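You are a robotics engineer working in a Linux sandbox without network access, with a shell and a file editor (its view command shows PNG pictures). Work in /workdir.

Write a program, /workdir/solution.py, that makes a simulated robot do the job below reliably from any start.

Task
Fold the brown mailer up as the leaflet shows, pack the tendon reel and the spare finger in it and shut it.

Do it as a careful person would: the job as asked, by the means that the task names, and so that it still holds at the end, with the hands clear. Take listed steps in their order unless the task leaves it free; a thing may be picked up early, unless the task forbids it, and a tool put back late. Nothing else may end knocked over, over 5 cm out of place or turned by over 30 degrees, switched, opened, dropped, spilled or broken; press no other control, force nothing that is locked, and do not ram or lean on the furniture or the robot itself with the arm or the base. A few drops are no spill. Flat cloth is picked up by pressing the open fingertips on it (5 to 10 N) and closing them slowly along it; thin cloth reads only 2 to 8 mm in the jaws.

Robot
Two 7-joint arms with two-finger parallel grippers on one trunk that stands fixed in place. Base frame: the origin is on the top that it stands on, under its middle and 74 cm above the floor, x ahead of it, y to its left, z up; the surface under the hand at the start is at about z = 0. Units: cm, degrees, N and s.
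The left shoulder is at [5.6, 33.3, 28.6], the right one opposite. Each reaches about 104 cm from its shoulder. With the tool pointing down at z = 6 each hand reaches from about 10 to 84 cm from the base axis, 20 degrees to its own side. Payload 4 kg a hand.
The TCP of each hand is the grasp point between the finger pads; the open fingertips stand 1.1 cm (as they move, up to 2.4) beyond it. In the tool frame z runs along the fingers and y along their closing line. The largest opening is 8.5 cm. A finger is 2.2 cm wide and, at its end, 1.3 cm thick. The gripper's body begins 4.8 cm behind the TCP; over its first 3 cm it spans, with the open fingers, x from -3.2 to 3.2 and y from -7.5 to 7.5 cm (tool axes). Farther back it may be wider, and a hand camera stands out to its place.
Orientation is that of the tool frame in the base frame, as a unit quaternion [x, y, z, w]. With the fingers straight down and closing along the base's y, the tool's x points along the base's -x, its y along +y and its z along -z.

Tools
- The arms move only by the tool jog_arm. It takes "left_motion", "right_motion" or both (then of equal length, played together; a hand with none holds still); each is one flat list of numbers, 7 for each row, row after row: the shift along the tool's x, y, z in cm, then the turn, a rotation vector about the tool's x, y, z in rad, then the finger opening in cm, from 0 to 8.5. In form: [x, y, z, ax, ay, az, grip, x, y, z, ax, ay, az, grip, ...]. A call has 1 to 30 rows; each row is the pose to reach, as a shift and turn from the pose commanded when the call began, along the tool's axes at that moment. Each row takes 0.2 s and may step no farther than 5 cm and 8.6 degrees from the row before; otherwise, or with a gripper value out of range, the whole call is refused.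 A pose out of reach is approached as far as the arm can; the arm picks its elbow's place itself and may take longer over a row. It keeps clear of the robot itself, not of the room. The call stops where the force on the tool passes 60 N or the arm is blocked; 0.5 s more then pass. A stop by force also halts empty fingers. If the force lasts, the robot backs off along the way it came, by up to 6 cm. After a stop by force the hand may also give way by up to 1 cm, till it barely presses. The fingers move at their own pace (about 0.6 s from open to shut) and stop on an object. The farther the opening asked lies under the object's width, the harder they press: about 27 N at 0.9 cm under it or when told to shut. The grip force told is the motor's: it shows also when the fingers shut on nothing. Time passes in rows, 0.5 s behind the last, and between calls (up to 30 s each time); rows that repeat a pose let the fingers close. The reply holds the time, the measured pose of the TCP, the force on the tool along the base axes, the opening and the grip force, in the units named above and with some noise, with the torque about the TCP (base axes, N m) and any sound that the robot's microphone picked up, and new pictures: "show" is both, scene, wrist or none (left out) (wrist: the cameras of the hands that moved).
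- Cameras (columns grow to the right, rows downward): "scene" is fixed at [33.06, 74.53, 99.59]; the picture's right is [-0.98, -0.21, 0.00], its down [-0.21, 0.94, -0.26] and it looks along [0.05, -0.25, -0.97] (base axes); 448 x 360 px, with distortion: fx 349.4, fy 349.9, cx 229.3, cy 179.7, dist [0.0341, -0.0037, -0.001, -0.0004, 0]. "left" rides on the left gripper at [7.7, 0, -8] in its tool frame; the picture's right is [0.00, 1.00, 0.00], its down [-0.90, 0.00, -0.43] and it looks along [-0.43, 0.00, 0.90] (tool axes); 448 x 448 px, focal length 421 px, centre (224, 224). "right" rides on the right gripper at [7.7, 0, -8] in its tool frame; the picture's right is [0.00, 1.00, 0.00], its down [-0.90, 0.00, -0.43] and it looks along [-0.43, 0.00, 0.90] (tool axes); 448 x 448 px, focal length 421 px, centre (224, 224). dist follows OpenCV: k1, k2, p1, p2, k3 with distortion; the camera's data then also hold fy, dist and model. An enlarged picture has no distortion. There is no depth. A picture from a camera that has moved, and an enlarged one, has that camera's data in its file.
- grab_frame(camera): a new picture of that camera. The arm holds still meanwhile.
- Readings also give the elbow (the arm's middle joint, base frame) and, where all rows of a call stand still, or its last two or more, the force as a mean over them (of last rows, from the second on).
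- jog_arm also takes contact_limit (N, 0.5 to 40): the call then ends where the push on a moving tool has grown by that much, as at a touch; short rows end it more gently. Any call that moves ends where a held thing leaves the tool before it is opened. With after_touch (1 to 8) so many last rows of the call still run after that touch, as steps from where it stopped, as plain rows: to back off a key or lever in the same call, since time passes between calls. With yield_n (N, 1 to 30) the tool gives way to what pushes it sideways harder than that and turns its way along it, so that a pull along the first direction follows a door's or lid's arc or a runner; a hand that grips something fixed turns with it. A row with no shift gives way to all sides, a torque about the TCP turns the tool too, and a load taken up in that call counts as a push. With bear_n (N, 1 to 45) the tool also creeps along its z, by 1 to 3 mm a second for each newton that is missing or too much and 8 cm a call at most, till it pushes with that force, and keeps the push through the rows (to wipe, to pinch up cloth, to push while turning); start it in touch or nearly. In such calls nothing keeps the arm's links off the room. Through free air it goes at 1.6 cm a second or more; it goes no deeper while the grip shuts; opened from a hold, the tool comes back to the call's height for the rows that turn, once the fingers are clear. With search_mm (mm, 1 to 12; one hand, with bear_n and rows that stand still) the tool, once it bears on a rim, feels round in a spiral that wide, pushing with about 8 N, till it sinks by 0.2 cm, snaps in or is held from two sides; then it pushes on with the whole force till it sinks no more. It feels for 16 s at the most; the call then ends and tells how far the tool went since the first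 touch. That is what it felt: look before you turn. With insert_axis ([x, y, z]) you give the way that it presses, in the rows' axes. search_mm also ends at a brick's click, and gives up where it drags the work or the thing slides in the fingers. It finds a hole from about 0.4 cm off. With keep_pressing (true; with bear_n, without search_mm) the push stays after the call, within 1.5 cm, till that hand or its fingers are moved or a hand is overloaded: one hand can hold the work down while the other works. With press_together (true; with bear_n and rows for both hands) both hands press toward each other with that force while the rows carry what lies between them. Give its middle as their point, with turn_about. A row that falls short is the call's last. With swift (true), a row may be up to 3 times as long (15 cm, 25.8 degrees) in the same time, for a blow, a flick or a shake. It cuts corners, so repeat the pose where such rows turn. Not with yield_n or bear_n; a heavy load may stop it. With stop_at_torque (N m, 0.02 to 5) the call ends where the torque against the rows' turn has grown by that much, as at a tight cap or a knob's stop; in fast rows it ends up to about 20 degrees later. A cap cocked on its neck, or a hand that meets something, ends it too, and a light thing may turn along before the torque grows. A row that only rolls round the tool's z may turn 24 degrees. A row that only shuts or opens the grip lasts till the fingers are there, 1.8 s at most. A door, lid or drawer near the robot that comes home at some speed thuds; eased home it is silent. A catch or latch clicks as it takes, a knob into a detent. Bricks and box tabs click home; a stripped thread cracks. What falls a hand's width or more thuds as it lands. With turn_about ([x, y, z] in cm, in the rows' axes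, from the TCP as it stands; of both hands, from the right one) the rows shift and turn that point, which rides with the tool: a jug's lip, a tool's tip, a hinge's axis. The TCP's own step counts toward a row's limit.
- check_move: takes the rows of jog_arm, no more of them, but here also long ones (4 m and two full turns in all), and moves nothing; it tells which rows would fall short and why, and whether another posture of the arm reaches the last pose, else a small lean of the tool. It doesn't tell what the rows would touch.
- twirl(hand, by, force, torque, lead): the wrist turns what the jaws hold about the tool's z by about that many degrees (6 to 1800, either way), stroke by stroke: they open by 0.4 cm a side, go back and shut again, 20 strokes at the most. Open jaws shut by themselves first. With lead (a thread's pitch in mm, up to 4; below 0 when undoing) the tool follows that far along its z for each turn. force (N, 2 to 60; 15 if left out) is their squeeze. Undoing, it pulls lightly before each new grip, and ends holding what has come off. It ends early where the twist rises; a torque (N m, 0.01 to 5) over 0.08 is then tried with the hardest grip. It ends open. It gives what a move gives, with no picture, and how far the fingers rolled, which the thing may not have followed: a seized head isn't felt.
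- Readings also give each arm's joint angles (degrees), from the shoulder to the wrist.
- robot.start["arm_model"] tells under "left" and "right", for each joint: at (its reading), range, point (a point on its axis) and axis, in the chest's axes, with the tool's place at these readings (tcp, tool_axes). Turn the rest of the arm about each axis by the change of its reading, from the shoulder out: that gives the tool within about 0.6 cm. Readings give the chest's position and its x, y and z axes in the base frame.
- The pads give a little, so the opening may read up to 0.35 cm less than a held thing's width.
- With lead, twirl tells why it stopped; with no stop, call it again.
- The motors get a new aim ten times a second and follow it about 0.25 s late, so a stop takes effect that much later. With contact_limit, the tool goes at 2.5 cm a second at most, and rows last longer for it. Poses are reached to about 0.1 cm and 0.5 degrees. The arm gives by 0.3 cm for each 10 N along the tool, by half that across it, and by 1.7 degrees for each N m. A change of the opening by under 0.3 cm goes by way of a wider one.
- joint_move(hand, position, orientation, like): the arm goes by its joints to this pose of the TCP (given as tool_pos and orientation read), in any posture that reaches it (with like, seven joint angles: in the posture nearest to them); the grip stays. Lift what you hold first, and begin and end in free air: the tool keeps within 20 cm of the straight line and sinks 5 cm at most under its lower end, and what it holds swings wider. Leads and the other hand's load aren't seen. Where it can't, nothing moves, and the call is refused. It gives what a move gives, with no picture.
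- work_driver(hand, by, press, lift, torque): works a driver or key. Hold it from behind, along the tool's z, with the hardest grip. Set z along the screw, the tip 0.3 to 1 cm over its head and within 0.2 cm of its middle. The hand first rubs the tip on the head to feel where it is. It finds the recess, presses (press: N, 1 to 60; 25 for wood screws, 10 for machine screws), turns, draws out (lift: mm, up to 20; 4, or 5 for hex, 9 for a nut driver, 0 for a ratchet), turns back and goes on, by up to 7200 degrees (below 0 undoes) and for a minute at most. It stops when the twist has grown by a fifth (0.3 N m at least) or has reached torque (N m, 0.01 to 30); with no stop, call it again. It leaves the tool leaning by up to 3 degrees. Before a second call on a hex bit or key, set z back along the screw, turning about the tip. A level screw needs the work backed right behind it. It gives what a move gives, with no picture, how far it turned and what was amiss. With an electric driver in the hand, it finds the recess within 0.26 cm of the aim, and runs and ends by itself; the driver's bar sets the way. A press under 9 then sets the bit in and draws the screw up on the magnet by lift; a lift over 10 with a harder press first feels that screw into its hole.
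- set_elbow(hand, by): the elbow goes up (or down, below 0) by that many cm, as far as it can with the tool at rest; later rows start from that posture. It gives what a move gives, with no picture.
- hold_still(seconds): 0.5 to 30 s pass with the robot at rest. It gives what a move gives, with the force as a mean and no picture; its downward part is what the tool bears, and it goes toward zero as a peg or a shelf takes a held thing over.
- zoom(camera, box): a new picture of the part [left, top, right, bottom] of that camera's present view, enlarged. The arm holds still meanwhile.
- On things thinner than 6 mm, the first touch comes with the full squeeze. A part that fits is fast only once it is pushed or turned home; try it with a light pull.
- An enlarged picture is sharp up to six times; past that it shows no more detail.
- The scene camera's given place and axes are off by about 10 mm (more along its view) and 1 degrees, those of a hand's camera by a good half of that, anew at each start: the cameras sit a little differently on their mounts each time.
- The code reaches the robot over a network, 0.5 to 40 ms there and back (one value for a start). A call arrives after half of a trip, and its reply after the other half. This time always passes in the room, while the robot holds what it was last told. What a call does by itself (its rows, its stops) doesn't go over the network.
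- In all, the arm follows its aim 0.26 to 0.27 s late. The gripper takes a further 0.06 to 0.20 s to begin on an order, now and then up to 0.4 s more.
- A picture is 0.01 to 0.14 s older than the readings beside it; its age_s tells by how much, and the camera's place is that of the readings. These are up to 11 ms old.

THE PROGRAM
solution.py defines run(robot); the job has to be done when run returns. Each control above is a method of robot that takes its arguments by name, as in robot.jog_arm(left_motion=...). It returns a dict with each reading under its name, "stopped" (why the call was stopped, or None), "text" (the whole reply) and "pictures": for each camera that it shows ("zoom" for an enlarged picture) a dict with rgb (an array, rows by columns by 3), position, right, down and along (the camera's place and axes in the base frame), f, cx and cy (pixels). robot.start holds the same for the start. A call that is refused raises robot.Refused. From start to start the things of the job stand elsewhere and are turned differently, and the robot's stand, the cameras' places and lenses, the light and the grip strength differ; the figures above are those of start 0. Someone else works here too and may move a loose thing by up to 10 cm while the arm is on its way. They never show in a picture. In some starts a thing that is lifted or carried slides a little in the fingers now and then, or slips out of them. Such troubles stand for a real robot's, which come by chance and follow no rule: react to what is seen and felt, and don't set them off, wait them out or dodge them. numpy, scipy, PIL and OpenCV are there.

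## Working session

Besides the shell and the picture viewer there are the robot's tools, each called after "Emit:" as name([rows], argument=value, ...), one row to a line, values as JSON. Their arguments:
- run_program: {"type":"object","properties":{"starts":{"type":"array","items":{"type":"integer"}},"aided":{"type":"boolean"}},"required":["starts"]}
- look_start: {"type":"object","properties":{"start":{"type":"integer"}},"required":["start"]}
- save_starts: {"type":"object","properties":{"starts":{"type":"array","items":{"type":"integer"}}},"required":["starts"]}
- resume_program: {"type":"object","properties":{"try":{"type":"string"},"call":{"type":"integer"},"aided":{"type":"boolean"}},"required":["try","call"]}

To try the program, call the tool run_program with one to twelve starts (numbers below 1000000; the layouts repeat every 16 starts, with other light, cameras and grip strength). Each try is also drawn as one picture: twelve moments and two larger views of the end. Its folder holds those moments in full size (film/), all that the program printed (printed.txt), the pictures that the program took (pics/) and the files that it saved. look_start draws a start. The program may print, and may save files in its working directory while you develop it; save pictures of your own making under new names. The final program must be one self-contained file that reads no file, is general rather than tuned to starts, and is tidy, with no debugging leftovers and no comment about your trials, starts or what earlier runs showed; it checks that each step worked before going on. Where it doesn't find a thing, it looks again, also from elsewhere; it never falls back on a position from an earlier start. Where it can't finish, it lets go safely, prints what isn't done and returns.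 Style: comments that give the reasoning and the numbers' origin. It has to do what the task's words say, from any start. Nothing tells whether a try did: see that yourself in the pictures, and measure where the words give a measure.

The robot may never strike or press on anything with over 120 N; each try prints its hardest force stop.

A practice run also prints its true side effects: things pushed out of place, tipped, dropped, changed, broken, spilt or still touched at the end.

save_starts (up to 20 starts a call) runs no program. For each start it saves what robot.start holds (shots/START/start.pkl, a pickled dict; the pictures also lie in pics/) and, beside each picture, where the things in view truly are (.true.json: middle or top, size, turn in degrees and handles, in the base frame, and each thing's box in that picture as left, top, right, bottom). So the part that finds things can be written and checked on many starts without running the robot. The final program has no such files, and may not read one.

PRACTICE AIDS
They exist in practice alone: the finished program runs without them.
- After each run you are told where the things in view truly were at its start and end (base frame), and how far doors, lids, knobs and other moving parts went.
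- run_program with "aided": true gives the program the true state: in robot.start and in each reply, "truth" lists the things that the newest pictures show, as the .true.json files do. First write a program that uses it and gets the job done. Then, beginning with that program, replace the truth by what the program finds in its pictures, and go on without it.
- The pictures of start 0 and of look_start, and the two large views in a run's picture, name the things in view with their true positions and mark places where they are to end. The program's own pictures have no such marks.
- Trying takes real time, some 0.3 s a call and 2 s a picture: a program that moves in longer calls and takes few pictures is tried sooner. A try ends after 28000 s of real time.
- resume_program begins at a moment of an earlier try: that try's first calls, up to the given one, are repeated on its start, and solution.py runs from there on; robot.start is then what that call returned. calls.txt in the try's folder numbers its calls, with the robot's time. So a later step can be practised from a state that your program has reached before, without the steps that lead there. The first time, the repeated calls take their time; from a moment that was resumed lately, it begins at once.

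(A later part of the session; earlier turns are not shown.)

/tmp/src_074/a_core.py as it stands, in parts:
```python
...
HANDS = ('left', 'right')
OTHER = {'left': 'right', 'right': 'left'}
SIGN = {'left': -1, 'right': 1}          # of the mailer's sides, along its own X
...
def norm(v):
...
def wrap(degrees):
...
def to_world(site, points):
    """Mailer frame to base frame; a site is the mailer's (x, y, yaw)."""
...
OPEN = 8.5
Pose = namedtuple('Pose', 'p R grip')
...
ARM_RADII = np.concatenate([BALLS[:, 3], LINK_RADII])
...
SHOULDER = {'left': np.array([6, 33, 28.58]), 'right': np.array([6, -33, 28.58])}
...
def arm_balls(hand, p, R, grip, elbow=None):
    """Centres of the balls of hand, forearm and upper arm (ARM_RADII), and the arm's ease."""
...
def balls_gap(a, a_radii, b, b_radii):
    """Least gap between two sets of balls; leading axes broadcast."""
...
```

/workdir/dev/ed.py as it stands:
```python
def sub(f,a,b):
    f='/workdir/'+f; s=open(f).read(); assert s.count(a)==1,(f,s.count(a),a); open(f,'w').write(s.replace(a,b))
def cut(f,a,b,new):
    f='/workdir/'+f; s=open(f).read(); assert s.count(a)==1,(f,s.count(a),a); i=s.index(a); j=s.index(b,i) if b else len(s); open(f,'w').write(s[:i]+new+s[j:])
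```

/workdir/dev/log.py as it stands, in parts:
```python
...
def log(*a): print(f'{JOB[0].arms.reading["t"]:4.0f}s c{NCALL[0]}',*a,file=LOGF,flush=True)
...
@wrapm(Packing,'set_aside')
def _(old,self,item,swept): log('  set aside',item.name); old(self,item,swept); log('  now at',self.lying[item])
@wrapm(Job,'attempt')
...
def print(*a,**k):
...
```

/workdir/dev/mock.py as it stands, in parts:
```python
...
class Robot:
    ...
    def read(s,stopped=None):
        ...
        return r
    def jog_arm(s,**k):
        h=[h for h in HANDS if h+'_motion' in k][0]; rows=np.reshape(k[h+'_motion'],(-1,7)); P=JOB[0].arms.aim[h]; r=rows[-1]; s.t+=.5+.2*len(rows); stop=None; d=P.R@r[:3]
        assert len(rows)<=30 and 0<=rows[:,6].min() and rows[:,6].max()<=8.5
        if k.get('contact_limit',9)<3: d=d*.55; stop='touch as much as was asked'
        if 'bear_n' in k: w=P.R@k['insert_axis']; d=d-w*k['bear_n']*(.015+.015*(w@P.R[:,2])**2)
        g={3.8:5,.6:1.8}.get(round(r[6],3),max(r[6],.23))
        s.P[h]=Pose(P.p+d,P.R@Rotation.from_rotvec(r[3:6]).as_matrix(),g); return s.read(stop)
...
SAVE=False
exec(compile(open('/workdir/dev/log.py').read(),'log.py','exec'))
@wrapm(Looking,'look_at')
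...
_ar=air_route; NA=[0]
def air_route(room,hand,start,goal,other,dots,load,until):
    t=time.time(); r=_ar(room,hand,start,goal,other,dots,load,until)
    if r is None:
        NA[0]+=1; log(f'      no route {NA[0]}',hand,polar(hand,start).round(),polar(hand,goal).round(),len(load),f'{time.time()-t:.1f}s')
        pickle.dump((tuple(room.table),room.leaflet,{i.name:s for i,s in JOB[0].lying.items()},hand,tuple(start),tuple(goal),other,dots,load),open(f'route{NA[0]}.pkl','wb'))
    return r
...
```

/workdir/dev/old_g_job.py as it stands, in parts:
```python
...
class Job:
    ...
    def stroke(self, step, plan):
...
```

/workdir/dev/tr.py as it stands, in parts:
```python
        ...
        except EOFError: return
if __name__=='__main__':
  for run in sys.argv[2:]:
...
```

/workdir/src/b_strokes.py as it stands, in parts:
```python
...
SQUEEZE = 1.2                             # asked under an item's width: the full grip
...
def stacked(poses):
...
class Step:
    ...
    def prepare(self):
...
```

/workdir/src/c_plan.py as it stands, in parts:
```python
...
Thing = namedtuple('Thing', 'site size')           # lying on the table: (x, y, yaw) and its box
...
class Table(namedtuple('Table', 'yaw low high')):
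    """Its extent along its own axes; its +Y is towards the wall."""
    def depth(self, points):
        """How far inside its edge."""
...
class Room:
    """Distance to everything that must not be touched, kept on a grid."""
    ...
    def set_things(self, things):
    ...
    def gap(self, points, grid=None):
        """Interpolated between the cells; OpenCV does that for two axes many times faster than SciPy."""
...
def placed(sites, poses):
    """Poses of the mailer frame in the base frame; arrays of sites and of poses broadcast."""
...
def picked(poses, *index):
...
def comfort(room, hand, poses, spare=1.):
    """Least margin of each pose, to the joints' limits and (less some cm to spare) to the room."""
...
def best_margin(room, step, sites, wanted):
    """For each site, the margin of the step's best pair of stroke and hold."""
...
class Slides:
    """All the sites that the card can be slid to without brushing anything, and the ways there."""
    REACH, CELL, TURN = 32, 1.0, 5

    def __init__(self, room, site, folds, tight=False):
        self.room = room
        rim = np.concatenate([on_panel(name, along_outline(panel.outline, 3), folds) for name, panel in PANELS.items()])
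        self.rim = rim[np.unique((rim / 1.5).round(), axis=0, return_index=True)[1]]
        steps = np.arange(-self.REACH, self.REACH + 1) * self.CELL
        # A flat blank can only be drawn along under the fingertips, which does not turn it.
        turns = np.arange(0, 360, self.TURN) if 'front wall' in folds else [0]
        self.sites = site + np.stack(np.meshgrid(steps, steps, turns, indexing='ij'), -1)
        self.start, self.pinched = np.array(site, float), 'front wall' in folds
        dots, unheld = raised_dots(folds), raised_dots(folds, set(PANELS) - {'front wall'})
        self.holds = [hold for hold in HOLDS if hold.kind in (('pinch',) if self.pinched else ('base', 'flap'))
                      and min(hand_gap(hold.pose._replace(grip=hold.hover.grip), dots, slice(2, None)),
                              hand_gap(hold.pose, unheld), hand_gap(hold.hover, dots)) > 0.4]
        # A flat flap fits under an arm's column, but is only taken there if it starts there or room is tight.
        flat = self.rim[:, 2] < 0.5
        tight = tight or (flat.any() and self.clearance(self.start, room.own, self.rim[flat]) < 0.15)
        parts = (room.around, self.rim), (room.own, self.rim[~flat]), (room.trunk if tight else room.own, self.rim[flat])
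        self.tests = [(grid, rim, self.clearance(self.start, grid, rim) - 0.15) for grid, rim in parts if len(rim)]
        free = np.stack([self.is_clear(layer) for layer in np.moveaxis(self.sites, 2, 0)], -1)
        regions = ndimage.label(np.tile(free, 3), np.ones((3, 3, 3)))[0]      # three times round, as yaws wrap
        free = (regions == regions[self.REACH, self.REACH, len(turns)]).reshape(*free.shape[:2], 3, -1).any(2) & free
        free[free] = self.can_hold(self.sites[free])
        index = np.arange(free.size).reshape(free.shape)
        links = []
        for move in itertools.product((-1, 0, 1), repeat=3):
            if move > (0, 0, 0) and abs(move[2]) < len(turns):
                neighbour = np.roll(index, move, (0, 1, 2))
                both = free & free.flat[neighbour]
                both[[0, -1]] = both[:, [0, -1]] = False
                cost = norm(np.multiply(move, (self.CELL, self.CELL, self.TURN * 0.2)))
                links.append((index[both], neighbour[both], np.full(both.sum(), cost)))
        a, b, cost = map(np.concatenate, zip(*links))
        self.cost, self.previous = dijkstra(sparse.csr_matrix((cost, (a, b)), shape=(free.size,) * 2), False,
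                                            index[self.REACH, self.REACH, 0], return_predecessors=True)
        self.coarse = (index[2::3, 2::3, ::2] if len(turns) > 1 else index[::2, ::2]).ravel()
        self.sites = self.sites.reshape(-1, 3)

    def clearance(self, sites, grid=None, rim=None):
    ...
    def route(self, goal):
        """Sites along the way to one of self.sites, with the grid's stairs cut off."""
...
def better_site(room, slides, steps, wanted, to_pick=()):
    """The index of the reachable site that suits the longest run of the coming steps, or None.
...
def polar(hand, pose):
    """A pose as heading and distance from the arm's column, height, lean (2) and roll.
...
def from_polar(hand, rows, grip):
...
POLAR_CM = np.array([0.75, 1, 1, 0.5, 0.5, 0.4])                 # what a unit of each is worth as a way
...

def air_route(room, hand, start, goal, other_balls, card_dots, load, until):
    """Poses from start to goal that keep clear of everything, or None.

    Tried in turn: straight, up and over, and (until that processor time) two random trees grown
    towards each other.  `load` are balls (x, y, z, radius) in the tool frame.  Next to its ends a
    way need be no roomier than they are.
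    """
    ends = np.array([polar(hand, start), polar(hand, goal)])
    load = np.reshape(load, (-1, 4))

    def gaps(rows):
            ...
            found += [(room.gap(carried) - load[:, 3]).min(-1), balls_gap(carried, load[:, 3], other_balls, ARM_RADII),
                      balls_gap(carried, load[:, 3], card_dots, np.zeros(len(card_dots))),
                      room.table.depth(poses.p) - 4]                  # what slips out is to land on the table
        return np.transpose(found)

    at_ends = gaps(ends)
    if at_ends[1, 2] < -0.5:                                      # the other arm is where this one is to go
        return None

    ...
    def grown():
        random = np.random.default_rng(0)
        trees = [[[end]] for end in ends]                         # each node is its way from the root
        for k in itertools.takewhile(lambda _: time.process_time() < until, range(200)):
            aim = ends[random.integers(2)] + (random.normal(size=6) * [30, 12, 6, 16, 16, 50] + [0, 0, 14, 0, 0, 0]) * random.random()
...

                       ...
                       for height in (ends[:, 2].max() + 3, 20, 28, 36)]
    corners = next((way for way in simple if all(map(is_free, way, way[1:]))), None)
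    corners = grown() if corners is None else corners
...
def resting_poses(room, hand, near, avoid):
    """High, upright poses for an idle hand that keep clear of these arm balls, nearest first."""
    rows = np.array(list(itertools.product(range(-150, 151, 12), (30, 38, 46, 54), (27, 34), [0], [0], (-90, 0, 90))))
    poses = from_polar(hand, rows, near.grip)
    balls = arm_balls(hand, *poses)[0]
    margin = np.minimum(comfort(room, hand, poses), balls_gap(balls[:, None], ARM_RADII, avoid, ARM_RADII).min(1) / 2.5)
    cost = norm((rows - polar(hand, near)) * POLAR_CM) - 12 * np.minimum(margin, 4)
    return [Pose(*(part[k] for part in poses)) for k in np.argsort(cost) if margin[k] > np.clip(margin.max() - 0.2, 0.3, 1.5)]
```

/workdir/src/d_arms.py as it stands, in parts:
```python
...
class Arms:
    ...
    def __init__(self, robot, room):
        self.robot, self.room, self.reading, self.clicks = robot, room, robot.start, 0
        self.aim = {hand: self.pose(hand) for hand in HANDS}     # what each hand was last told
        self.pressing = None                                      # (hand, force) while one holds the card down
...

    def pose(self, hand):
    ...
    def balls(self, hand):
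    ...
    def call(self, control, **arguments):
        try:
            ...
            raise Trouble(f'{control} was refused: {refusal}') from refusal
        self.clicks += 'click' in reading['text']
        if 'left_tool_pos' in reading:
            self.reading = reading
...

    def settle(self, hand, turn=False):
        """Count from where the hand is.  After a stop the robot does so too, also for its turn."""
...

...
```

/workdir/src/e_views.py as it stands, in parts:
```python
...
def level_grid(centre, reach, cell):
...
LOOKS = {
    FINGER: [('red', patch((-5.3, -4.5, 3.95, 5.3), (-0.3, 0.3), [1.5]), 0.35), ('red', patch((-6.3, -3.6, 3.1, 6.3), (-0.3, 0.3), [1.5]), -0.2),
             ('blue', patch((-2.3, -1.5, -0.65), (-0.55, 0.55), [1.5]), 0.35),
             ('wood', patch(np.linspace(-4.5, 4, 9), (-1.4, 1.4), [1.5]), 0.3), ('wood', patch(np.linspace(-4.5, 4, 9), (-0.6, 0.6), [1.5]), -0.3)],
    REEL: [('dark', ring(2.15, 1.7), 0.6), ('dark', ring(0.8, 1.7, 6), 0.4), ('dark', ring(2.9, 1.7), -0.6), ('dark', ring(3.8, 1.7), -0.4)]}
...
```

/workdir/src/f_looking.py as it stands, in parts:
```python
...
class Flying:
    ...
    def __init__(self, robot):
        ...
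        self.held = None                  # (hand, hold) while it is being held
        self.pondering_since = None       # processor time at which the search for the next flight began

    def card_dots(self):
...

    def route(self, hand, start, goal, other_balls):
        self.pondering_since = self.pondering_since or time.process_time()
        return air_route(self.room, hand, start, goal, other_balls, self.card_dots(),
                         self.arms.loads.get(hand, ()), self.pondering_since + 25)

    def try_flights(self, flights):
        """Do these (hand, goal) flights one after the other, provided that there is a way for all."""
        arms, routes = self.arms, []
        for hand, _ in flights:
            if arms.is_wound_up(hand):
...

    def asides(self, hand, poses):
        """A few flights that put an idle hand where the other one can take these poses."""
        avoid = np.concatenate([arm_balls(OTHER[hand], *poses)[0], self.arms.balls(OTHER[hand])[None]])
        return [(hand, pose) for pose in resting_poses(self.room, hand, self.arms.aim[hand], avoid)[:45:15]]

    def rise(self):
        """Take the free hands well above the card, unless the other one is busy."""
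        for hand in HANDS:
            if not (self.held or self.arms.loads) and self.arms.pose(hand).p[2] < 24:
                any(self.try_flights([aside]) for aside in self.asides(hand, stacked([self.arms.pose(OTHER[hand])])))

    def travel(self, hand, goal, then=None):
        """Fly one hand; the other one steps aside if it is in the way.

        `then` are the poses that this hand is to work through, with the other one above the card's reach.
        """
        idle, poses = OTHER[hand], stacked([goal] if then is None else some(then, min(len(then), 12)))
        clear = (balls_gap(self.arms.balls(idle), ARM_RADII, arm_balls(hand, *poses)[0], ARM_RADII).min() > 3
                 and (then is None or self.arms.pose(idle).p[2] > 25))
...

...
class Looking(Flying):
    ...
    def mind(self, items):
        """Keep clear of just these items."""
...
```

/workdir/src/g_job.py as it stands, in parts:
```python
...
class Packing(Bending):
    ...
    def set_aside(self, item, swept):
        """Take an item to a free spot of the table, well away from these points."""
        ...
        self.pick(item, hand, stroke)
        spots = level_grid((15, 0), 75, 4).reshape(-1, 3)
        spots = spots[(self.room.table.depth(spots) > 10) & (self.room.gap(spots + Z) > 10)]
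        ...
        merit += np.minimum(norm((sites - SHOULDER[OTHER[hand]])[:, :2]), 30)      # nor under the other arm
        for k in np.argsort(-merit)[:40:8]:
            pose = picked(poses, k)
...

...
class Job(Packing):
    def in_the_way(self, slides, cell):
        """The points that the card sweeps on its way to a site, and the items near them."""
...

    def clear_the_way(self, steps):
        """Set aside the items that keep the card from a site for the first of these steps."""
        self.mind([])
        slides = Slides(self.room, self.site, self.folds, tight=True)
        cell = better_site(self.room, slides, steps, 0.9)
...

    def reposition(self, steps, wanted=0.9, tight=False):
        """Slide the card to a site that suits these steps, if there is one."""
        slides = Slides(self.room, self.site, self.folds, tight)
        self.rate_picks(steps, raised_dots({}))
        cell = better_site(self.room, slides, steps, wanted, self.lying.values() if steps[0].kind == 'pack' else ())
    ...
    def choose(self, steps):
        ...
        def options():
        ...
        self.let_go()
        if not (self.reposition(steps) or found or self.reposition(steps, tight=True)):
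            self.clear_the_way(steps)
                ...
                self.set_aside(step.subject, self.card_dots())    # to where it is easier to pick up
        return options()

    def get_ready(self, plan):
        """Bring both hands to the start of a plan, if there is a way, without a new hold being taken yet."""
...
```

```bash
cd /workdir; cat > /tmp/r1.py <<'E'
import sys,glob,pickle,time
src=''.join(open(f).read() for f in sorted(glob.glob('/workdir/src/[a-c]_*.py'))+['/workdir/src/e_views.py']).replace("    at_ends = gaps(ends)\n","    at_ends = gaps(ends); G.update(gaps=gaps,ends=ends)\n"); G={}
exec(src); np.set_printoptions(precision=1,suppress=True,linewidth=200)
def ld(p):
    t,l,ly,hand,s,g,o,d,load=pickle.load(open(p,'rb')); room=Room(Table(*t),l)
    room.set_things([Thing(ly[i.name],i.size) for i in LOOKS if i.name in ly]); return room,hand,Pose(*s),Pose(*g),o,d,load
if __name__=='__main__':
  for p in sys.argv[1:]:
    a=ld(p); r=air_route(*a,0); e=G['ends']; print(p,a[1],a[0].leaflet,'other tcp',a[4][0])
    for H in (None,34):
        rows=np.linspace(*e,9)
        if H: rows[:,2]=H
        for row,g in zip(rows,G['gaps'](rows)): print(row.round(),g)
        print()
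E
python /tmp/r1.py /tmp/mock/12/route{2,4}.pkl /tmp/mock/14/route{1,4,9}.pkl
```

```text
/tmp/mock/12/route2.pkl right [  47.7    7.7 -130. ] other tcp [-22.9  72.8  26. ]
[150.  30.  34.   0.   0.  90.] [ 4.5  8.6 48.7 29.9  3. ]
[142.  32.  31.   0.   0.  59.] [ 6.2  3.4 42.3 28.5  3. ]
[133.  35.  29.   0.   0.  28.] [ 7.9 -1.9 34.9 25.8  3. ]
[125.  37.  26.   0.   0.  -3.] [ 9.5 -6.9 29.7 23.1  3. ]
[116.  40.  23.   0.   0. -34.] [11.2 -5.4 20.5 20.4  3. ]
[108.  42.  21.   0.   0. -66.] [12.9 -1.7 15.6 17.7  3. ]
[100.  45.  18.   0.   0. -97.] [14.6  0.6 13.5 15.   3. ]
[  91.   47.   15.    0.    0. -128.] [ 9.6  4.9 11.8 12.3  3. ]
[  83.   50.   12.   -0.   -0. -159.] [ 1.8  7.6 11.1  9.6  3. ]

[150.  30.  34.   0.   0.  90.] [ 4.5  8.6 48.7 29.9  3. ]
[142.  32.  34.   0.   0.  59.] [ 6.2  3.4 42.6 29.9  3. ]
[133.  35.  34.   0.   0.  28.] [ 7.9 -1.9 35.  29.9  3. ]
[125.  37.  34.   0.   0.  -3.] [ 9.5 -5.6 30.3 29.9  3. ]
[116.  40.  34.   0.   0. -34.] [11.2 -6.3 22.  29.8  3. ]
[108.  42.  34.   0.   0. -66.] [11.7 -0.2 17.2 29.7  3. ]
[100.  45.  34.   0.   0. -97.] [11.3  4.6 12.2 29.6  3. ]
[  91.   47.   34.    0.    0. -128.] [ 9.6  8.7 10.5 29.4  3. ]
[  83.   50.   34.   -0.   -0. -159.] [ 1.8 11.  13.  29.2  3. ]

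/tmp/mock/12/route4.pkl right [  47.7    7.7 -130. ] other tcp [38.8 40.3 31.3]
[150.  30.  34.   0.   0.  90.] [ 4.5  8.6 49.4 29.9  3. ]
[139.  36.  31.  -1.  -2.  80.] [ 6.3  1.7 42.8 28.3  3. ]
[129.  42.  28.  -1.  -4.  70.] [ 8.3 -5.2 34.5 25.4  3. ]
[118.  47.  26.  -2.  -5.  60.] [10.4 -6.  23.9 22.4  3. ]
[107.  53.  23.  -2.  -7.  49.] [12.5  0.8 12.6 19.4  3. ]
[96. 59. 20. -3. -9. 39.] [14.5 -2.   2.5 16.5  3. ]
[ 86.  65.  17.  -3. -11.  29.] [11.3 -3.6 -6.6 13.8  3. ]
[ 75.  70.  14.  -4. -13.  19.] [ 7.7  4.7  3.  11.3  3. ]
[ 64.  76.  12.  -4. -14.   9.] [ 3.6  7.8 -0.4  8.9  3. ]

[150.  30.  34.   0.   0.  90.] [ 4.5  8.6 49.4 29.9  3. ]
[139.  36.  34.  -1.  -2.  80.] [ 6.3  1.5 43.3 29.9  3. ]
[129.  42.  34.  -1.  -4.  70.] [ 8.3 -6.4 34.6 29.8  3. ]
[118.  47.  34.  -2.  -5.  60.] [10.4 -3.9 24.  29.5  3. ]
[107.  53.  34.  -2.  -7.  49.] [11.5  3.1 12.3 29.2  3. ]
[96. 59. 34. -3. -9. 39.] [ 7.9  1.4  0.1 28.8  3. ]
[ 86.  65.  34.  -3. -11.  29.] [ 4.3 -0.8 -3.5 28.2  3. ]
[ 75.  70.  34.  -4. -13.  19.] [ 0.4  7.6 -0.8 27.1  3. ]
[ 64.  76.  34.  -4. -14.   9.] [-3.8 11.   2.3 26.1  3. ]

/tmp/mock/14/route1.pkl right [-22.7 -26.1  95. ] other tcp [19.4 -5.3 11.1]
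[ 83.  30.  32. -27. -27. -83.] [ 6.5  8.   6.  27.2  3. ]
[ 76.  33.  32. -24. -24. -84.] [10.  11.   0.9 27.4  3. ]
[ 69.  36.  32. -20. -20. -84.] [13.1 11.1 -3.6 27.7  3. ]
[ 63.  39.  33. -17. -17. -85.] [14.  11.1 -6.5 28.2  3. ]
[ 56.  42.  33. -13. -13. -86.] [15.6 11.1 -7.2 28.7  3. ]
[ 50.  45.  33. -10. -10. -87.] [17.9 11.1 -4.6 29.3  3. ]
[ 43.  48.  33.  -7.  -7. -88.] [15.3 11.1 -0.6 29.6  3. ]
[ 37.  51.  34.  -3.  -3. -89.] [12.2 11.1  4.9 29.3  3. ]
[ 30.  54.  34.  -0.  -0. -90.] [ 7.9 11.  10.7 28.8  3. ]

[ 83.  30.  34. -27. -27. -83.] [ 7.4  8.6  5.7 29.3  3. ]
[ 76.  33.  34. -24. -24. -84.] [10.2 11.1  0.6 29.3  3. ]
[ 69.  36.  34. -20. -20. -84.] [13.1 11.  -4.4 29.3  3. ]
[ 63.  39.  34. -17. -17. -85.] [14.8 11.1 -5.7 29.5  3. ]
[ 56.  42.  34. -13. -13. -86.] [16.2 11.1 -7.9 29.7  3. ]
[ 50.  45.  34. -10. -10. -87.] [17.6 11.1 -5.1 29.8  3. ]
[ 43.  48.  34.  -7.  -7. -88.] [15.  11.  -0.7 29.6  3. ]
[ 37.  51.  34.  -3.  -3. -89.] [12.  11.1  4.8 29.3  3. ]
[ 30.  54.  34.  -0.  -0. -90.] [ 7.9 11.  10.7 28.8  3. ]

/tmp/mock/14/route4.pkl right [-22.7 -26.1  95. ] other tcp [19.  -4.2 33. ]
[ 83.  38.  35. -27. -27.   7.] [12.4  5.7  4.8 29.9  3. ]
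[ 70.  36.  32. -22. -22.  -7.] [12.3 11.1 -2.6 28.3  3. ]
[ 56.  35.  29. -18. -17. -21.] [10.9 11.  -5.9 25.9  3. ]
[ 43.  33.  26. -13. -12. -35.] [11.3 11.  -6.7 22.4  3. ]
[ 29.  31.  23.  -9.  -8. -49.] [11.5 11.  -1.9 19.5  3. ]
[ 15.  30.  20.  -4.  -3. -62.] [11.2 11.1  2.7 17.   3. ]
[  2.  28.  17.   0.   2. -76.] [10.4 11.   5.4 14.5  3. ]
[-12.  26.  14.   5.   7. -90.] [ 8.9 11.1  7.3 11.4  3. ]
[ -25.   25.   12.    9.   12. -104.] [6.5 7.8 8.6 8.9 3. ]

[ 83.  38.  34. -27. -27.   7.] [12.4  5.5  4.7 29.4  3. ]
[ 70.  36.  34. -22. -22.  -7.] [12.3 11.1 -2.2 29.8  3. ]
[ 56.  35.  34. -18. -17. -21.] [11.7 11.1 -7.9 29.8  3. ]
[ 43.  33.  34. -13. -12. -35.] [ 12.8  11.1 -10.2  29.8   3. ]
[ 29.  31.  34.  -9.  -8. -49.] [14.8 11.1 -4.1 29.9  3. ]
[ 15.  30.  34.  -4.  -3. -62.] [14.2 11.1  1.7 29.9  3. ]
[  2.  28.  34.   0.   2. -76.] [12.4 11.1  5.3 29.9  3. ]
[-12.  26.  34.   5.   7. -90.] [11.3 11.1  7.5 29.9  3. ]
[ -25.   25.   34.    9.   12. -104.] [10.6 11.   8.9 29.9  3. ]

/tmp/mock/14/route9.pkl right [-22.7 -26.1  95. ] other tcp [43.4  5.8 26. ]
[-27.  25.   7.   0. -15. 118.] [ 3.6  6.9 42.3  3.9  3.   6.5 51.6 40.8 -1. ]
[-15.  27.   7.   2. -12. 121.] [ 4.1 11.1 37.3  4.5  3.  12.4 46.7 37.9 -5.3]
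[ -3.  30.   8.   3.  -9. 123.] [ 5.1 11.1 31.   5.3  3.  18.7 41.  33.2 -8.7]
[  9.  32.   9.   5.  -7. 126.] [  6.   11.1  24.    6.    3.   24.5  34.6  26.9 -10.8]
[ 22.  35.  10.   7.  -4. 128.] [  6.5  11.   16.9   6.8   3.   27.   27.9  19.7 -11.3]
[ 34.  37.  10.   8.  -1. 131.] [  6.4  11.1  10.1   7.5   3.   27.4  21.8  11.8 -10. ]
[ 46.  40.  11.  10.   2. 134.] [ 5.9 11.1  2.3  8.3  1.7 22.6 17.8  3.4 -6.7]
[ 58.  42.  12.  12.   4. 136.] [ 5.1 11.1  0.9  9.   1.2 17.2 18.1  0.1 -1.4]
[ 70.  45.  13.  13.   7. 139.] [ 4.1 11.   6.3  9.9  3.  11.3 23.1  3.1  5.8]

[-27.  25.  34.   0. -15. 118.] [ 8.2 11.  42.  29.9  3.  17.2 45.8 48.  -1. ]
[-15.  27.  34.   2. -12. 121.] [ 8.1 11.1 37.1 29.9  3.  19.7 40.6 44.4 -5.3]
[ -3.  30.  34.   3.  -9. 123.] [ 8.2 11.  31.7 29.9  3.  22.3 34.6 39.5 -8.7]
[  9.  32.  34.   5.  -7. 126.] [  8.1  11.1  24.2  29.9   3.   24.8  27.7  33.9 -10.8]
[ 22.  35.  34.   7.  -4. 128.] [  8.   11.   15.6  29.8   3.   27.2  20.4  28.2 -11.3]
[ 34.  37.  34.   8.  -1. 131.] [  7.6  11.1   7.6  29.7   3.   29.7  13.1  22.8 -10. ]
[ 46.  40.  34.  10.   2. 134.] [ 7.  11.   4.  29.6  3.  27.7  8.2 19.  -6.7]
[ 58.  42.  34.  12.   4. 136.] [ 6.2 11.1 -1.  29.4  3.  22.2  9.9 16.4 -1.4]
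[ 70.  45.  34.  13.   7. 139.] [ 5.4 11.  -5.4 29.1  3.  20.3 17.2 18.2  5.8]
```

```bash
cd /workdir; cat > /tmp/e3.py <<'E'
exec(open('/workdir/dev/ed.py').read())
B,C,D,F,G=('src/'+n+'.py' for n in('b_strokes','c_plan','d_arms','f_looking','g_job'))
sub(C,"def air_route(room, hand, start, goal, other_balls, card_dots, load, until):","def air_route(room, hand, start, goal, other_balls, card_dots, load, over_table, random, until):")
sub(C,"""                      balls_gap(carried, load[:, 3], card_dots, np.zeros(len(card_dots))),
                      room.table.depth(poses.p) - 4]                  # what slips out is to land on the table
        return""","""                      balls_gap(carried, load[:, 3], card_dots, np.zeros(len(card_dots)))]
        if over_table:
            found.append(room.table.depth(poses.p) - 2.5)
        return""")
sub(C,"""        random = np.random.default_rng(0)
""","")
sub(C,"range(200)):","range(300)):")
sub(C,"""    rows = np.array(list(itertools.product(range(-150, 151, 12), (30, 38, 46, 54), (27, 34), [0], [0], (-90, 0, 90))))
""","""    headings = SIGN[hand] * np.arange(-150, 97, 12)               # not beyond the trunk's pole
    rows = np.array(list(itertools.product(headings, (30, 38, 46, 54), (27, 34), [0], [0], (-90, 0, 90))))
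""")
sub(D,"""        self.clicks += 'click' in reading['text']
""","""        self.clicks, self.read_at = self.clicks + ('click' in reading['text']), time.process_time()
""")
sub(D,"""        self.aim = {hand""","""        self.read_at = time.process_time()
        self.aim = {hand""")
sub(D,"""    def settle(self""",'''    def refresh(self):
        """The world goes on during a long search: take a new reading now and then."""
        if time.process_time() > self.read_at + 12:
            self.call('hold_still', seconds=0.5)

    def settle(self''')
cut(F,"    def route(self, hand","    def try_flights",'''    def route(self, hand, start, goal, other_balls):
        """A load is taken over the table if there is such a way: it is to land there should it slip out."""
        self.arms.refresh()
        self.pondering_since, load = self.pondering_since or time.process_time(), self.arms.loads.get(hand, ())
        routes = (air_route(self.room, hand, start, goal, other_balls, self.card_dots(), load, over_table, self.random, self.pondering_since + 25)
                  for over_table in ((True, False) if len(load) else [False]))
        return next(filter(None, routes), None)

''')
sub(F,"""        self.pondering_since = None       # processor""","""        self.random = np.random.default_rng(0)
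        self.pondering_since = None       # processor""")
cut(F,"    def asides(self","    def rise(",'''    def asides(self, hand, poses):
        """A few flights that put an idle hand where the other one can take these poses, and best fly straight to them."""
        arms, mover = self.arms, OTHER[hand]
        way = from_polar(mover, np.linspace(polar(mover, arms.pose(mover)), polar(mover, picked(poses, 0)), 6), OPEN)
        there = np.concatenate([arm_balls(mover, *poses)[0], arms.balls(mover)[None]])
        wide, near = (resting_poses(self.room, hand, arms.aim[hand], avoid) for avoid in (np.concatenate([there, arm_balls(mover, *way)[0]]), there))
        return [(hand, pose) for pose in wide[:16:15] + near[:16:15]]

    def part(self):
        """Take the hands back to their own sides, once they have got in each other's way."""
        self.pondering_since = None
        homes = {hand: from_polar(hand, [(-SIGN[hand] * 30, 34, 34, 0, 0, 0)], self.arms.aim[hand].grip) for hand in HANDS}
        flights = [(hand, pose) for hand in HANDS for pose in resting_poses(
            self.room, hand, picked(homes[hand], 0), arm_balls(OTHER[hand], *homes[OTHER[hand]])[0])[:1]]
        return self.try_flights(flights) or self.try_flights(flights[::-1])

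''')
cut(F,"        clear = (balls_gap(self.arms.balls(idle)","\n\n# -----",'''
        def got_there():
            clear = (balls_gap(self.arms.balls(idle), ARM_RADII, arm_balls(hand, *poses)[0], ARM_RADII).min() > 3
                     and (then is None or self.arms.pose(idle).p[2] > 25))
            return ((clear and self.try_flights([(hand, goal)]))
                    or any(self.try_flights([aside, (hand, goal)]) for aside in self.asides(idle, poses)))

        return got_there() or (then is not None and self.part() and got_there())

    def meet(self, goals):
        """Fly both hands to their goals, in whichever order leaves room."""
        orders = [[(hand, goals[hand]) for hand in order] for order in (HANDS, HANDS[::-1])]
        return (any(self.try_flights(order) for order in orders)
                or any(self.try_flights([aside, first, second]) for first, second in orders
                       for aside in self.asides(second[0], stacked([first[1]]))[::2])
                or (self.part() and any(self.try_flights(order) for order in orders)))
''')
sub(G,"""        slides = Slides(self.room, self.site, self.folds, tight)
""","""        self.arms.refresh()
        slides = Slides(self.room, self.site, self.folds, tight)
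""")
sub(G,"""        self.mind([])
""","""        self.arms.refresh()
        self.mind([])
""")
sub('dev/mock.py',"    def jog_arm(s,**k):","    def hold_still(s,seconds): return s.read()\n    def jog_arm(s,**k):")
sub('dev/mock.py',"""dots,load,until):
    t=time.time(); r=_ar(room,hand,start,goal,other,dots,load,until)""","""dots,load,*a):
    t=time.time(); r=_ar(room,hand,start,goal,other,dots,load,*a)""")
E
python /tmp/e3.py && ./build; cat > mocks <<'E'
#!/bin/sh
# ./mocks S... : two at a time
export OMP_NUM_THREADS=1 OPENBLAS_NUM_THREADS=1
printf '%s\n' "$@" | xargs -P2 -I{} sh -c 'timeout 540 python dev/mock.py {} 2>&1 | tail -3 | cut -c1-150; grep -c TROUBLE /tmp/mock/{}/log.txt'
E
chmod +x mocks; ./mocks 12 14 13 28
```

```text
The mailer is folded, packed and shut.
14    150s cpu, sim 733s, calls 291
0
The mailer is folded, packed and shut.
12    222s cpu, sim 860s, calls 368
0
The mailer is folded, packed and shut.
13    208s cpu, sim 857s, calls 364
0
Still running in the background as job /tmp/bash_jobs.1000/6a2b4f430150 (pid 2425).
```

```bash
cd /workdir; grep -v "find\|item\|glance\|hold\|bend " /tmp/mock/28/log.txt | cut -c1-150 | head -14; cp /tmp/mock/28/state3.pkl /tmp/s28_3.pkl; cat > /tmp/p4.py <<'E'
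exec(open('/workdir/dev/st.py').read())
import resource
j,steps=load('/tmp/s28_3.pkl'); st=steps[0].prepare(); print(j.site,j.lying.values())
j.mind([])
sl=Slides(j.room,j.site,j.folds,True); c=np.nonzero(np.isfinite(sl.cost))[0]; S=sl.sites[c]; S[:,2]=wrap(S[:,2]-j.site[2]); print(len(c),S.min(0),S.max(0),[t[2] for t in sl.tests])
print(best_margin(j.room,st,sl.sites[c[::max(1,len(c)//1500)]],0).max())
im=np.zeros((600,600,3),'u1')+255
px=lambda p:(int(300-(p[1]-10)*5),int(450-p[0]*5))
g=np.stack(np.meshgrid((450-np.arange(600))/5,(300-np.arange(600))/5+10,[1.],indexing='ij'),-1)[:,:,0]
im[j.room.table.depth(g)<0]=200; im[j.room.gap(g+Z*9)<0]=(160,160,255); im[j.room.gap(g)<0]=(0,0,200)
for p in to_world(j.site,sl.rim): cv2.circle(im,px(p),2,(0,90,150) if p[2]<.5 else (0,160,0),-1)
for s in sl.sites[c]: im[px(s)[::-1]]=(255,0,0)
cv2.imwrite('/tmp/o.png',im); print(resource.getrusage(0).ru_maxrss/1e3)
E
python /tmp/p4.py
```

```text
calibration views 6
  23s c8 survey [ 15.09  20.36 -76.69] [0. 0. 0.] Table(yaw=-135, low=array([-65.5, -26. ]), high=array([54.5, 44. ])) [  47.7    7.7 -130. ] [(array(
  23s c8 == 0 raise the front wall [4s] [ 15.1  20.4 -76.7]
  23s c8       no route 1 left [  0.  35.  15.  -0. -20. -30.] [-41.  20.   7.  25.  24.  84.] 0 0.0s
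  60s c24 == 1 raise the back wall [8s] [ 14.9  20.7 -77. ]
  65s c27   slide 38.0 [ 14.95  20.66 -77.03] [23.95  8.66 62.97]
 129s c54 == 2 set the back wall upright [24s] [23.9  8.1 65. ]
 178s c71 == 3 fold in the left back ear [27s] [24.6  8.1 65.3]
 178s c73   TROUBLE no place where the hands can do it
 181s c75   NOT DONE
 181s c75 PRINT Trying again to fold in the left back ear: no place where the hands can do it.
 181s c77   TROUBLE no place where the hands can do it
 184s c79   NOT DONE
 184s c79 PRINT Trying again to fold in the left back ear: no place where the hands can do it.
[24.6  8.1 65.3] dict_values([array([ 26.2,  47.8, -67.4]), array([  40.1,   39.5, -153.8])])
11770 [  -5.4  -21.9 -180. ] [ 37.6  40.1 175. ] [np.float32(1.0775393), np.float32(1.2923199), np.float32(8.520896)]
1.0993423461914062
175.352
```

View /tmp/o.png

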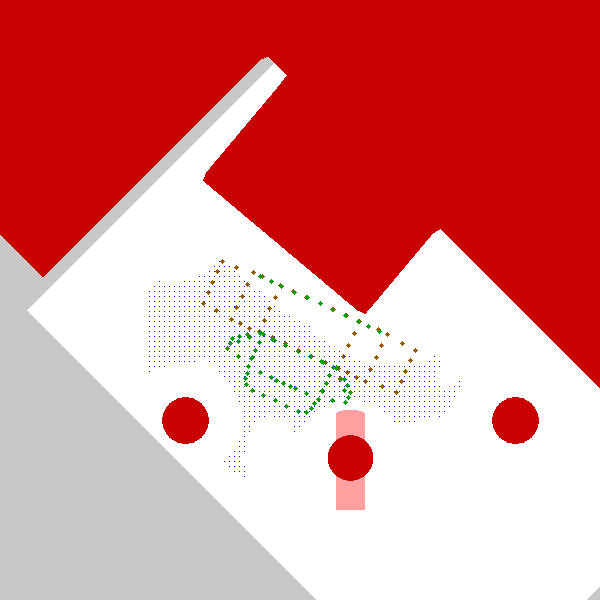

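```bash
cd /workdir; cat > /tmp/p4.py <<'E'
exec(open('/workdir/dev/st.py').read())
j,steps=load('/tmp/s28_3.pkl'); st=steps[0].prepare(); print(j.site,j.lying.values())
j.mind([])
for R in (32,44):
    Slides.REACH=R; t=time.time()
    sl=Slides(j.room,j.site,j.folds,True); c=np.nonzero(np.isfinite(sl.cost))[0]; print(R,len(c),time.time()-t)
    c=c[::3]; t=time.time(); m=best_margin(j.room,st,sl.sites[c],0.25); print(time.time()-t,(m>.25).sum(),(m>.9).sum()); o=np.argsort(-m)[:200:25]; print(np.c_[sl.sites[c[o]],m[o],sl.clearance(sl.sites[c[o]])])
    for w in (.9,.25):
        t=time.time(); k=better_site(j.room,sl,steps[:8],w); print(w,k and sl.sites[k],time.time()-t)
E
python /tmp/p4.py
```

```text
[24.6  8.1 65.3] dict_values([array([ 26.2,  47.8, -67.4]), array([  40.1,   39.5, -153.8])])
32 11770 6.568653583526611
3.266915798187256 1 0
[[ 19.6  22.1 225.3   0.5   4.8]
 [ 34.6  23.1 415.3  -9.    3.6]
 [ -0.4  22.1 120.3  -9.    1.2]
 [  8.6 -13.9 255.3  -9.   -2.5]
 [  9.6 -17.9 250.3  -9.   -3.4]
 [  8.6   9.1 290.3  -9.   -2.2]
 [  9.6  -8.9 250.3  -9.   -1.9]
 [  9.6  19.1 290.3  -9.   -3.2]]
0.9 None 0.38286662101745605
0.25 None 0.4437978267669678
44 15146 9.982735633850098
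3.659792423248291 63 35
[[ 21.6  50.1 305.3   2.5   1.5]
 [ 22.6  46.1 290.3   1.2   2.3]
 [ 20.6  22.1 230.3   0.5   5.3]
 [ 34.6  28.1  70.3  -9.    1.7]
 [  6.6 -13.9 255.3  -9.   -4. ]
 [ -1.4  22.1 125.3  -9.    1.5]
 [  8.6  15.1 275.3  -9.   -1.3]
 [  9.6 -10.9 250.3  -9.   -3.5]]
0.9 [ 21.6  47.1 305.3] 5.181199789047241
0.25 [ 30.6  41.1 115.3] 6.590921401977539
```

```bash
cd /workdir; cat > /tmp/e4.py <<'E'
exec(open('/workdir/dev/ed.py').read())
B,C,D,F,G=('src/'+n+'.py' for n in('b_strokes','c_plan','d_arms','f_looking','g_job'))
sub(C,"REACH, CELL, TURN = 32, 1.0, 5","CELL, TURN = 1.0, 5")
sub(C,"""        self.room = room
        rim =""","""        self.room, reach = room, 47 if tight else 32
        rim =""")
sub(C,"np.arange(-self.REACH, self.REACH + 1)","np.arange(-reach, reach + 1)")
sub(C,"regions[self.REACH, self.REACH, len(turns)]","regions[reach, reach, len(turns)]")
sub(C,"index[self.REACH, self.REACH, 0]","index[reach, reach, 0]")
cut(G,"    def clear_the_way(self","    def reposition",'''    def clear_the_way(self, steps, wanted):
        """Set aside the items that keep the card from a site for the first of these steps.  Returns those."""
        self.arms.refresh()
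        self.mind([])
        slides = Slides(self.room, self.site, self.folds, tight=True)
        cell = better_site(self.room, slides, steps, wanted)
        swept, items = (None, []) if cell is None else self.in_the_way(slides, cell)
        self.mind(self.lying)
        for item in items:
            self.set_aside(item, swept)
        return items

    def make_room(self, steps):
        """In tight quarters: look further, move the items, and at last make do with a narrow margin."""
        for these, wanted in ((steps, 0.9), (steps[:1], 0.25)):
            if self.reposition(these, wanted, True) or (self.lying and self.clear_the_way(these, wanted) and self.reposition(these, wanted, True)):
                return
        if steps[0].kind == 'pack':
            self.set_aside(steps[0].subject, self.card_dots())    # to where it is easier to pick up
        steps[0].barred.clear()

''')
cut(G,"        if not (self.reposition(steps) or found or","        return options()\n\n    def get_ready","""        if not (self.reposition(steps) or found):
            self.make_room(steps)
""")
E
python /tmp/e4.py && ./build;  OMP_NUM_THREADS=1 timeout 200 python dev/mock.py 28 /tmp/s28_3.pkl;  grep -v "find\|item\|glance\|hold\|bend " /tmp/mock/28/log.txt | cut -c1-150 | head -34
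```

```text
   0s c-1 == 3 fold in the left back ear [2s] [24.6  8.1 65.3]
   0s c0   set aside spare finger
  13s c9   touch True z 4.03 of 3.33 [0. 0. 0.] [0. 0. 0.]
  18s c13   now at [27.   48.47  4.03]
  18s c13   set aside tendon reel
  37s c22   touch True z 3.11 of 2.41 [0. 0. 0.] [0. 0. 0.]
  42s c26   now at [39.   36.    3.11]
  42s c27   set aside spare finger
  61s c37   touch True z 4.03 of 3.33 [0. 0. 0.] [0. 0. 0.]
  66s c41   now at [27.   48.47  4.03]
  66s c41   set aside tendon reel
  80s c50   touch True z 3.32 of 2.62 [0. 0. 0.] [0. 0. 0.]
  85s c54   now at [38.73 35.73  3.32]
  85s c54   TROUBLE no place where the hands can do it
  96s c59   NOT DONE
  96s c59 PRINT Trying again to fold in the left back ear: no place where the hands can do it.
  96s c60   set aside spare finger
 113s c69   touch True z 4.03 of 3.33 [0. 0. 0.] [0. 0. 0.]
 118s c73   now at [27.   48.47  4.03]
 118s c73   set aside tendon reel
 137s c83   touch True z 3.32 of 2.62 [0. 0. 0.] [0. 0. 0.]
 142s c87   now at [38.73 35.73  3.32]
 142s c88   set aside spare finger
 160s c98   touch True z 4.03 of 3.33 [0. 0. 0.] [0. 0. 0.]
 165s c102   now at [27.   48.47  4.03]
 165s c102   set aside tendon reel
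 178s c111   touch True z 3.32 of 2.62 [0. 0. 0.] [0. 0. 0.]
 183s c115   now at [38.73 35.73  3.32]
 183s c115   TROUBLE no place where the hands can do it
 194s c120   NOT DONE
 194s c120 PRINT Trying again to fold in the left back ear: no place where the hands can do it.
 194s c121   set aside spare finger
 211s c130   touch True z 4.03 of 3.33 [0. 0. 0.] [0. 0. 0.]
 216s c134   now at [27.   48.47  4.03]
```

```bash
cd /workdir; cat > /tmp/e5.py <<'E'
exec(open('/workdir/dev/ed.py').read())
B,C,D,F,G=('src/'+n+'.py' for n in('b_strokes','c_plan','d_arms','f_looking','g_job'))
cut(G,"        spots = level_grid((15, 0), 75, 4)","        for k in np.argsort(-merit)[:40:8]","""        spots = level_grid((15, 0), 75, 3).reshape(-1, 3)
        spots = spots[(self.room.table.depth(spots) > 7) & (self.room.gap(spots + Z) > 7)]
        sites = np.concatenate([spots + Z * yaw for yaw in range(0, 360, 45)])
        poses = placed(sites, Pose(stroke[-1].p - (*item.place, 0), stroke[-1].R, np.full(len(sites), item.size[1] - SQUEEZE)))
        away = spatial.KDTree(swept[:, :2]).query(sites[:, :2])[0]
        merit = (np.interp(away, [0, 9, 22], [0, 60, 73]) + np.interp(comfort(self.room, hand, poses), [0, 0.7, 2], [-99, 0, 15])
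                 + np.minimum(self.room.table.depth(poses.p), 12) - 0.15 * norm(poses.p - self.arms.pose(hand).p)
                 + np.minimum(poses.p[:, 0], 15) + np.minimum(norm((sites - SHOULDER[OTHER[hand]])[:, :2]), 30))   # not behind the trunk, nor under the other arm
""")
sub('dev/log.py',"log('  set aside',item.name); old(self,item,swept); log('  now at',self.lying[item])","log('  set aside',item.name); old(self,item,swept); log('  now at',self.lying[item],norm((swept-self.lying[item])[:,:2]).min().round(1))")
E
python /tmp/e5.py && ./build;  OMP_NUM_THREADS=1 timeout 100 python dev/mock.py 28 /tmp/s28_3.pkl;  grep -v "find\|item\|glance\|hold\|bend " /tmp/mock/28/log.txt | cut -c1-150 | head -34
```

```text
   0s c-1 == 3 fold in the left back ear [1s] [24.6  8.1 65.3]
   0s c0   set aside spare finger
   8s c6       no route 1 right [ 56.  42.  34.  14. -14. -86.] [-126.   30.   34.   -0.   -0.  -90.] 0 2.3s
   8s c6       no route 2 right [ 56.  42.  34.  14. -14. -86.] [-150.   38.   34.   -0.   -0.  -90.] 0 2.5s
   8s c6       no route 3 left [37. 25.  7. -6. 14. 75.] [-64.  54.  12. -11. -11. -71.] 5 2.4s
   8s c6       no route 4 left [37. 25.  7. -6. 14. 75.] [-64.  54.  12. -11. -11. -71.] 5 2.6s
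   8s c6       no route 5 right [ 56.  42.  34.  14. -14. -86.] [-126.   30.   34.   -0.   -0.   -0.] 0 2.9s
  16s c9       no route 6 right [42. 30. 34. -0.  0.  0.] [-126.   30.   34.   -0.   -0.  -90.] 0 2.4s
  16s c9       no route 7 right [42. 30. 34. -0.  0.  0.] [-150.   38.   34.   -0.   -0.   -0.] 0 3.1s
  16s c9       no route 8 left [30. 38. 34.  0. -0. -0.] [-64.  54.  12. -11. -11. -71.] 5 2.4s
  16s c9       no route 9 left [30. 38. 34.  0. -0. -0.] [-64.  54.  12. -11. -11. -71.] 5 3.0s
  16s c9       no route 10 right [42. 30. 34. -0.  0.  0.] [-126.   30.   27.   -0.   -0.   -0.] 0 3.0s
  16s c10       no route 11 right [42. 30. 34. -0.  0.  0.] [-126.   30.   27.   -0.   -0.   -0.] 0 3.0s
  16s c10       no route 12 right [42. 30. 34. -0.  0.  0.] [-138.   38.   34.   -0.   -0.  -90.] 0 3.2s
  16s c10       no route 13 left [30. 38. 34.  0. -0. -0.] [-68.  55.  12. -11. -11. -67.] 5 2.7s
  16s c10       no route 14 left [30. 38. 34.  0. -0. -0.] [-68.  55.  12. -11. -11. -67.] 5 2.2s
  16s c10       no route 15 right [42. 30. 34. -0.  0.  0.] [-138.   30.   27.   -0.   -0.   90.] 0 0.1s
  17s c12       no route 16 right [42. 30. 34.  0. -0.  0.] [-126.   30.   27.   -0.   -0.   -0.] 0 3.0s
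  17s c12       no route 17 right [42. 30. 34.  0. -0.  0.] [-138.   38.   34.   -0.   -0.   90.] 0 3.8s
  17s c12       no route 18 left [30. 38. 34.  0.  0. -0.] [-68.  55.  12. -11. -11. -67.] 5 3.1s
  17s c12       no route 19 left [30. 38. 34.  0.  0. -0.] [-68.  55.  12. -11. -11. -67.] 5 3.3s
  17s c13       no route 20 right [42. 30. 34.  0. -0.  0.] [-138.   30.   27.   -0.   -0.   90.] 0 3.6s
  17s c13       no route 21 right [42. 30. 34.  0. -0.  0.] [-126.   38.   34.   -0.   -0.   -0.] 0 3.6s
```

```bash
cd /workdir; cat > /tmp/e6.py <<'E'
exec(open('/workdir/dev/ed.py').read())
B,C,D,F,G=('src/'+n+'.py' for n in('b_strokes','c_plan','d_arms','f_looking','g_job'))
cut(C,"    headings = SIGN[hand] * np.arange(-150, 97, 12)","    poses = from_polar(hand, rows, near.grip)","""    now, headings = polar(hand, near), np.arange(-150, 151, 12)
    tucked = from_polar(hand, list(itertools.product(headings, (16, 22, 30), [38], [0], [0], (-90, 0, 90))), near.grip)
    walled = headings[comfort(room, hand, tucked).reshape(len(headings), -1).max(1) < 0]
    headings = [aim for aim in headings if not ((walled - now[0]) * (walled - aim) < 0).any()]
    rows = np.array(list(itertools.product(headings, (30, 38, 46, 54), (27, 34), [0], [0], (-90, 0, 90))))
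""")
sub(C,"""    cost = norm((rows - polar(hand, near)) * POLAR_CM) - 12 * np.minimum(margin, 4)
""","""    cost = norm((rows - now) * POLAR_CM) - 12 * np.minimum(margin, 4) + 25 * (rows[:, 0] * SIGN[hand] > 100)   # beyond the trunk's pole
""")
sub(C,"""    corners = next((way for way in simple""","""    simple += [[ends[0], *(np.r_[end[:2], 38, end[3:]] for end in ends[:1]), *((end[0], distance, 38, 0, 0, roll) for end in ends),
                np.r_[ends[1, :2], 38, ends[1, 3:]], ends[1]] for distance, roll in ((28, 90), (28, -90), (21, 90), (21, -90))]
    corners = next((way for way in map(np.array, simple)""")
sub(C,"Tried in turn: straight, up and over, and","Tried in turn: straight, up and over, tucked in, and")
sub(C,"*(np.r_[end[:2], 38, end[3:]] for end in ends[:1]),","np.r_[ends[0, :2], 38, ends[0, 3:]],")
E
python /tmp/e6.py && ./build; sed -n '/^def air_route/,$p' src/c_plan.py | tail -32;  OMP_NUM_THREADS=1 timeout 120 python dev/mock.py 28 /tmp/s28_3.pkl;  grep -v "find\|item\|glance\|hold\|bend " /tmp/mock/28/log.txt | cut -c1-150 | head -34
```

```text
                    return there + back[-2::-1]
                aim = run[-1]
        return None

    simple = [ends] + [[ends[0], *(np.r_[end[:2], max(end[2], height), end[3:]] for end in ends), ends[1]]
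                       for height in (ends[:, 2].max() + 3, 20, 28, 36)]
    simple += [[ends[0], np.r_[ends[0, :2], 38, ends[0, 3:]], *((end[0], distance, 38, 0, 0, roll) for end in ends),
                np.r_[ends[1, :2], 38, ends[1, 3:]], ends[1]] for distance, roll in ((28, 90), (28, -90), (21, 90), (21, -90))]
    corners = next((way for way in map(np.array, simple) if all(map(is_free, way, way[1:]))), None)
    corners = grown() if corners is None else corners
    if corners is None:
        return None
    rows, k = [], 0
    while k < len(corners) - 1:                                   # leave out the corners that are not needed
        j = next(j for j in range(len(corners) - 1, k, -1) if j == k + 1 or is_free(corners[k], corners[j]))
        rows, k = rows + list(polar_line(corners[k], corners[j])), j
    return [Pose(*pose) for pose in zip(*from_polar(hand, rows, goal.grip))]


def resting_poses(room, hand, near, avoid):
    """High, upright poses for an idle hand that keep clear of these arm balls, nearest first."""
    now, headings = polar(hand, near), np.arange(-150, 151, 12)
    tucked = from_polar(hand, list(itertools.product(headings, (16, 22, 30), [38], [0], [0], (-90, 0, 90))), near.grip)
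    walled = headings[comfort(room, hand, tucked).reshape(len(headings), -1).max(1) < 0]
    headings = [aim for aim in headings if not ((walled - now[0]) * (walled - aim) < 0).any()]
    rows = np.array(list(itertools.product(headings, (30, 38, 46, 54), (27, 34), [0], [0], (-90, 0, 90))))
    poses = from_polar(hand, rows, near.grip)
    balls = arm_balls(hand, *poses)[0]
    margin = np.minimum(comfort(room, hand, poses), balls_gap(balls[:, None], ARM_RADII, avoid, ARM_RADII).min(1) / 2.5)
    cost = norm((rows - now) * POLAR_CM) - 12 * np.minimum(margin, 4) + 25 * (rows[:, 0] * SIGN[hand] > 100)   # beyond the trunk's pole
    return [Pose(*(part[k] for part in poses)) for k in np.argsort(cost) if margin[k] > np.clip(margin.max() - 0.2, 0.3, 1.5)]

   0s c-1 == 3 fold in the left back ear [2s] [24.6  8.1 65.3]
   0s c0   set aside spare finger
  29s c12   touch True z 4.03 of 3.33 [0. 0. 0.] [0. 0. 0.]
  34s c16   now at [ 29.67 -15.33   4.03] 9.7
  34s c16   set aside tendon reel
  50s c22       no route 1 left [11. 35.  6.  0. -0. 65.] [ -72.   60.   11.   -0.   -0. -108.] 5 3.8s
  65s c26   touch True z 3.11 of 2.41 [0. 0. 0.] [0. 0. 0.]
  70s c30   now at [ 24.   -24.     3.11] 11.6
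  73s c33   slide 52.0 [24.62  8.12 65.25] [ 21.62  47.12 305.25]
 136s c54 == 4 fold in the left front ear [70s] [ 21.1  47.2 -54.1]
 157s c60 == 5 fold in the right back ear [71s] [ 21.3  46.8 -54.6]
 159s c62   slide 4.0 [ 21.26  46.81 -54.57] [ 18.26  46.81 295.43]
 205s c82 == 6 fold in the right front ear [82s] [ 18.3  46.8 -63.2]
 222s c87 == 7 raise the right side [83s] [ 17.9  46.9 -64.6]
 225s c89   slide 7.0 [ 17.88  46.93 -64.55] [ 23.88  43.93 -64.55]
 271s c111 == 8 roll in and lock the right side [92s] [ 23.9  44.2 -64.6]
 297s c120 == 9 raise the left side [92s] [ 24.8  44.4 -66. ]
 334s c134 == 10 roll in and lock the left side [93s] [ 24.7  44.8 -64.6]
 337s c136   slide 23.0 [ 24.68  44.8  -64.6 ] [27.68 29.8  15.4 ]
 359s c146       no route 2 left [ 89.  25.  30. -38.   0.   1.] [-14.  31.  11.  29.   8.  29.] 0 0.0s
 393s c157 == 11 pack the tendon reel [100s] [27.6 29.6 15.1]
 423s c169   touch True z 3.32 of 2.62 [0. 0. 0.] [0. 0. 0.]
 429s c173 == 12 pack the spare finger [102s] [27.6 29.6 15.1]
 462s c185   touch True z 4.03 of 3.33 [0. 0. 0.] [0. 0. 0.]
 468s c189   slide 31.0 [27.57 29.57 15.08] [ 15.57  23.57 255.08]
```

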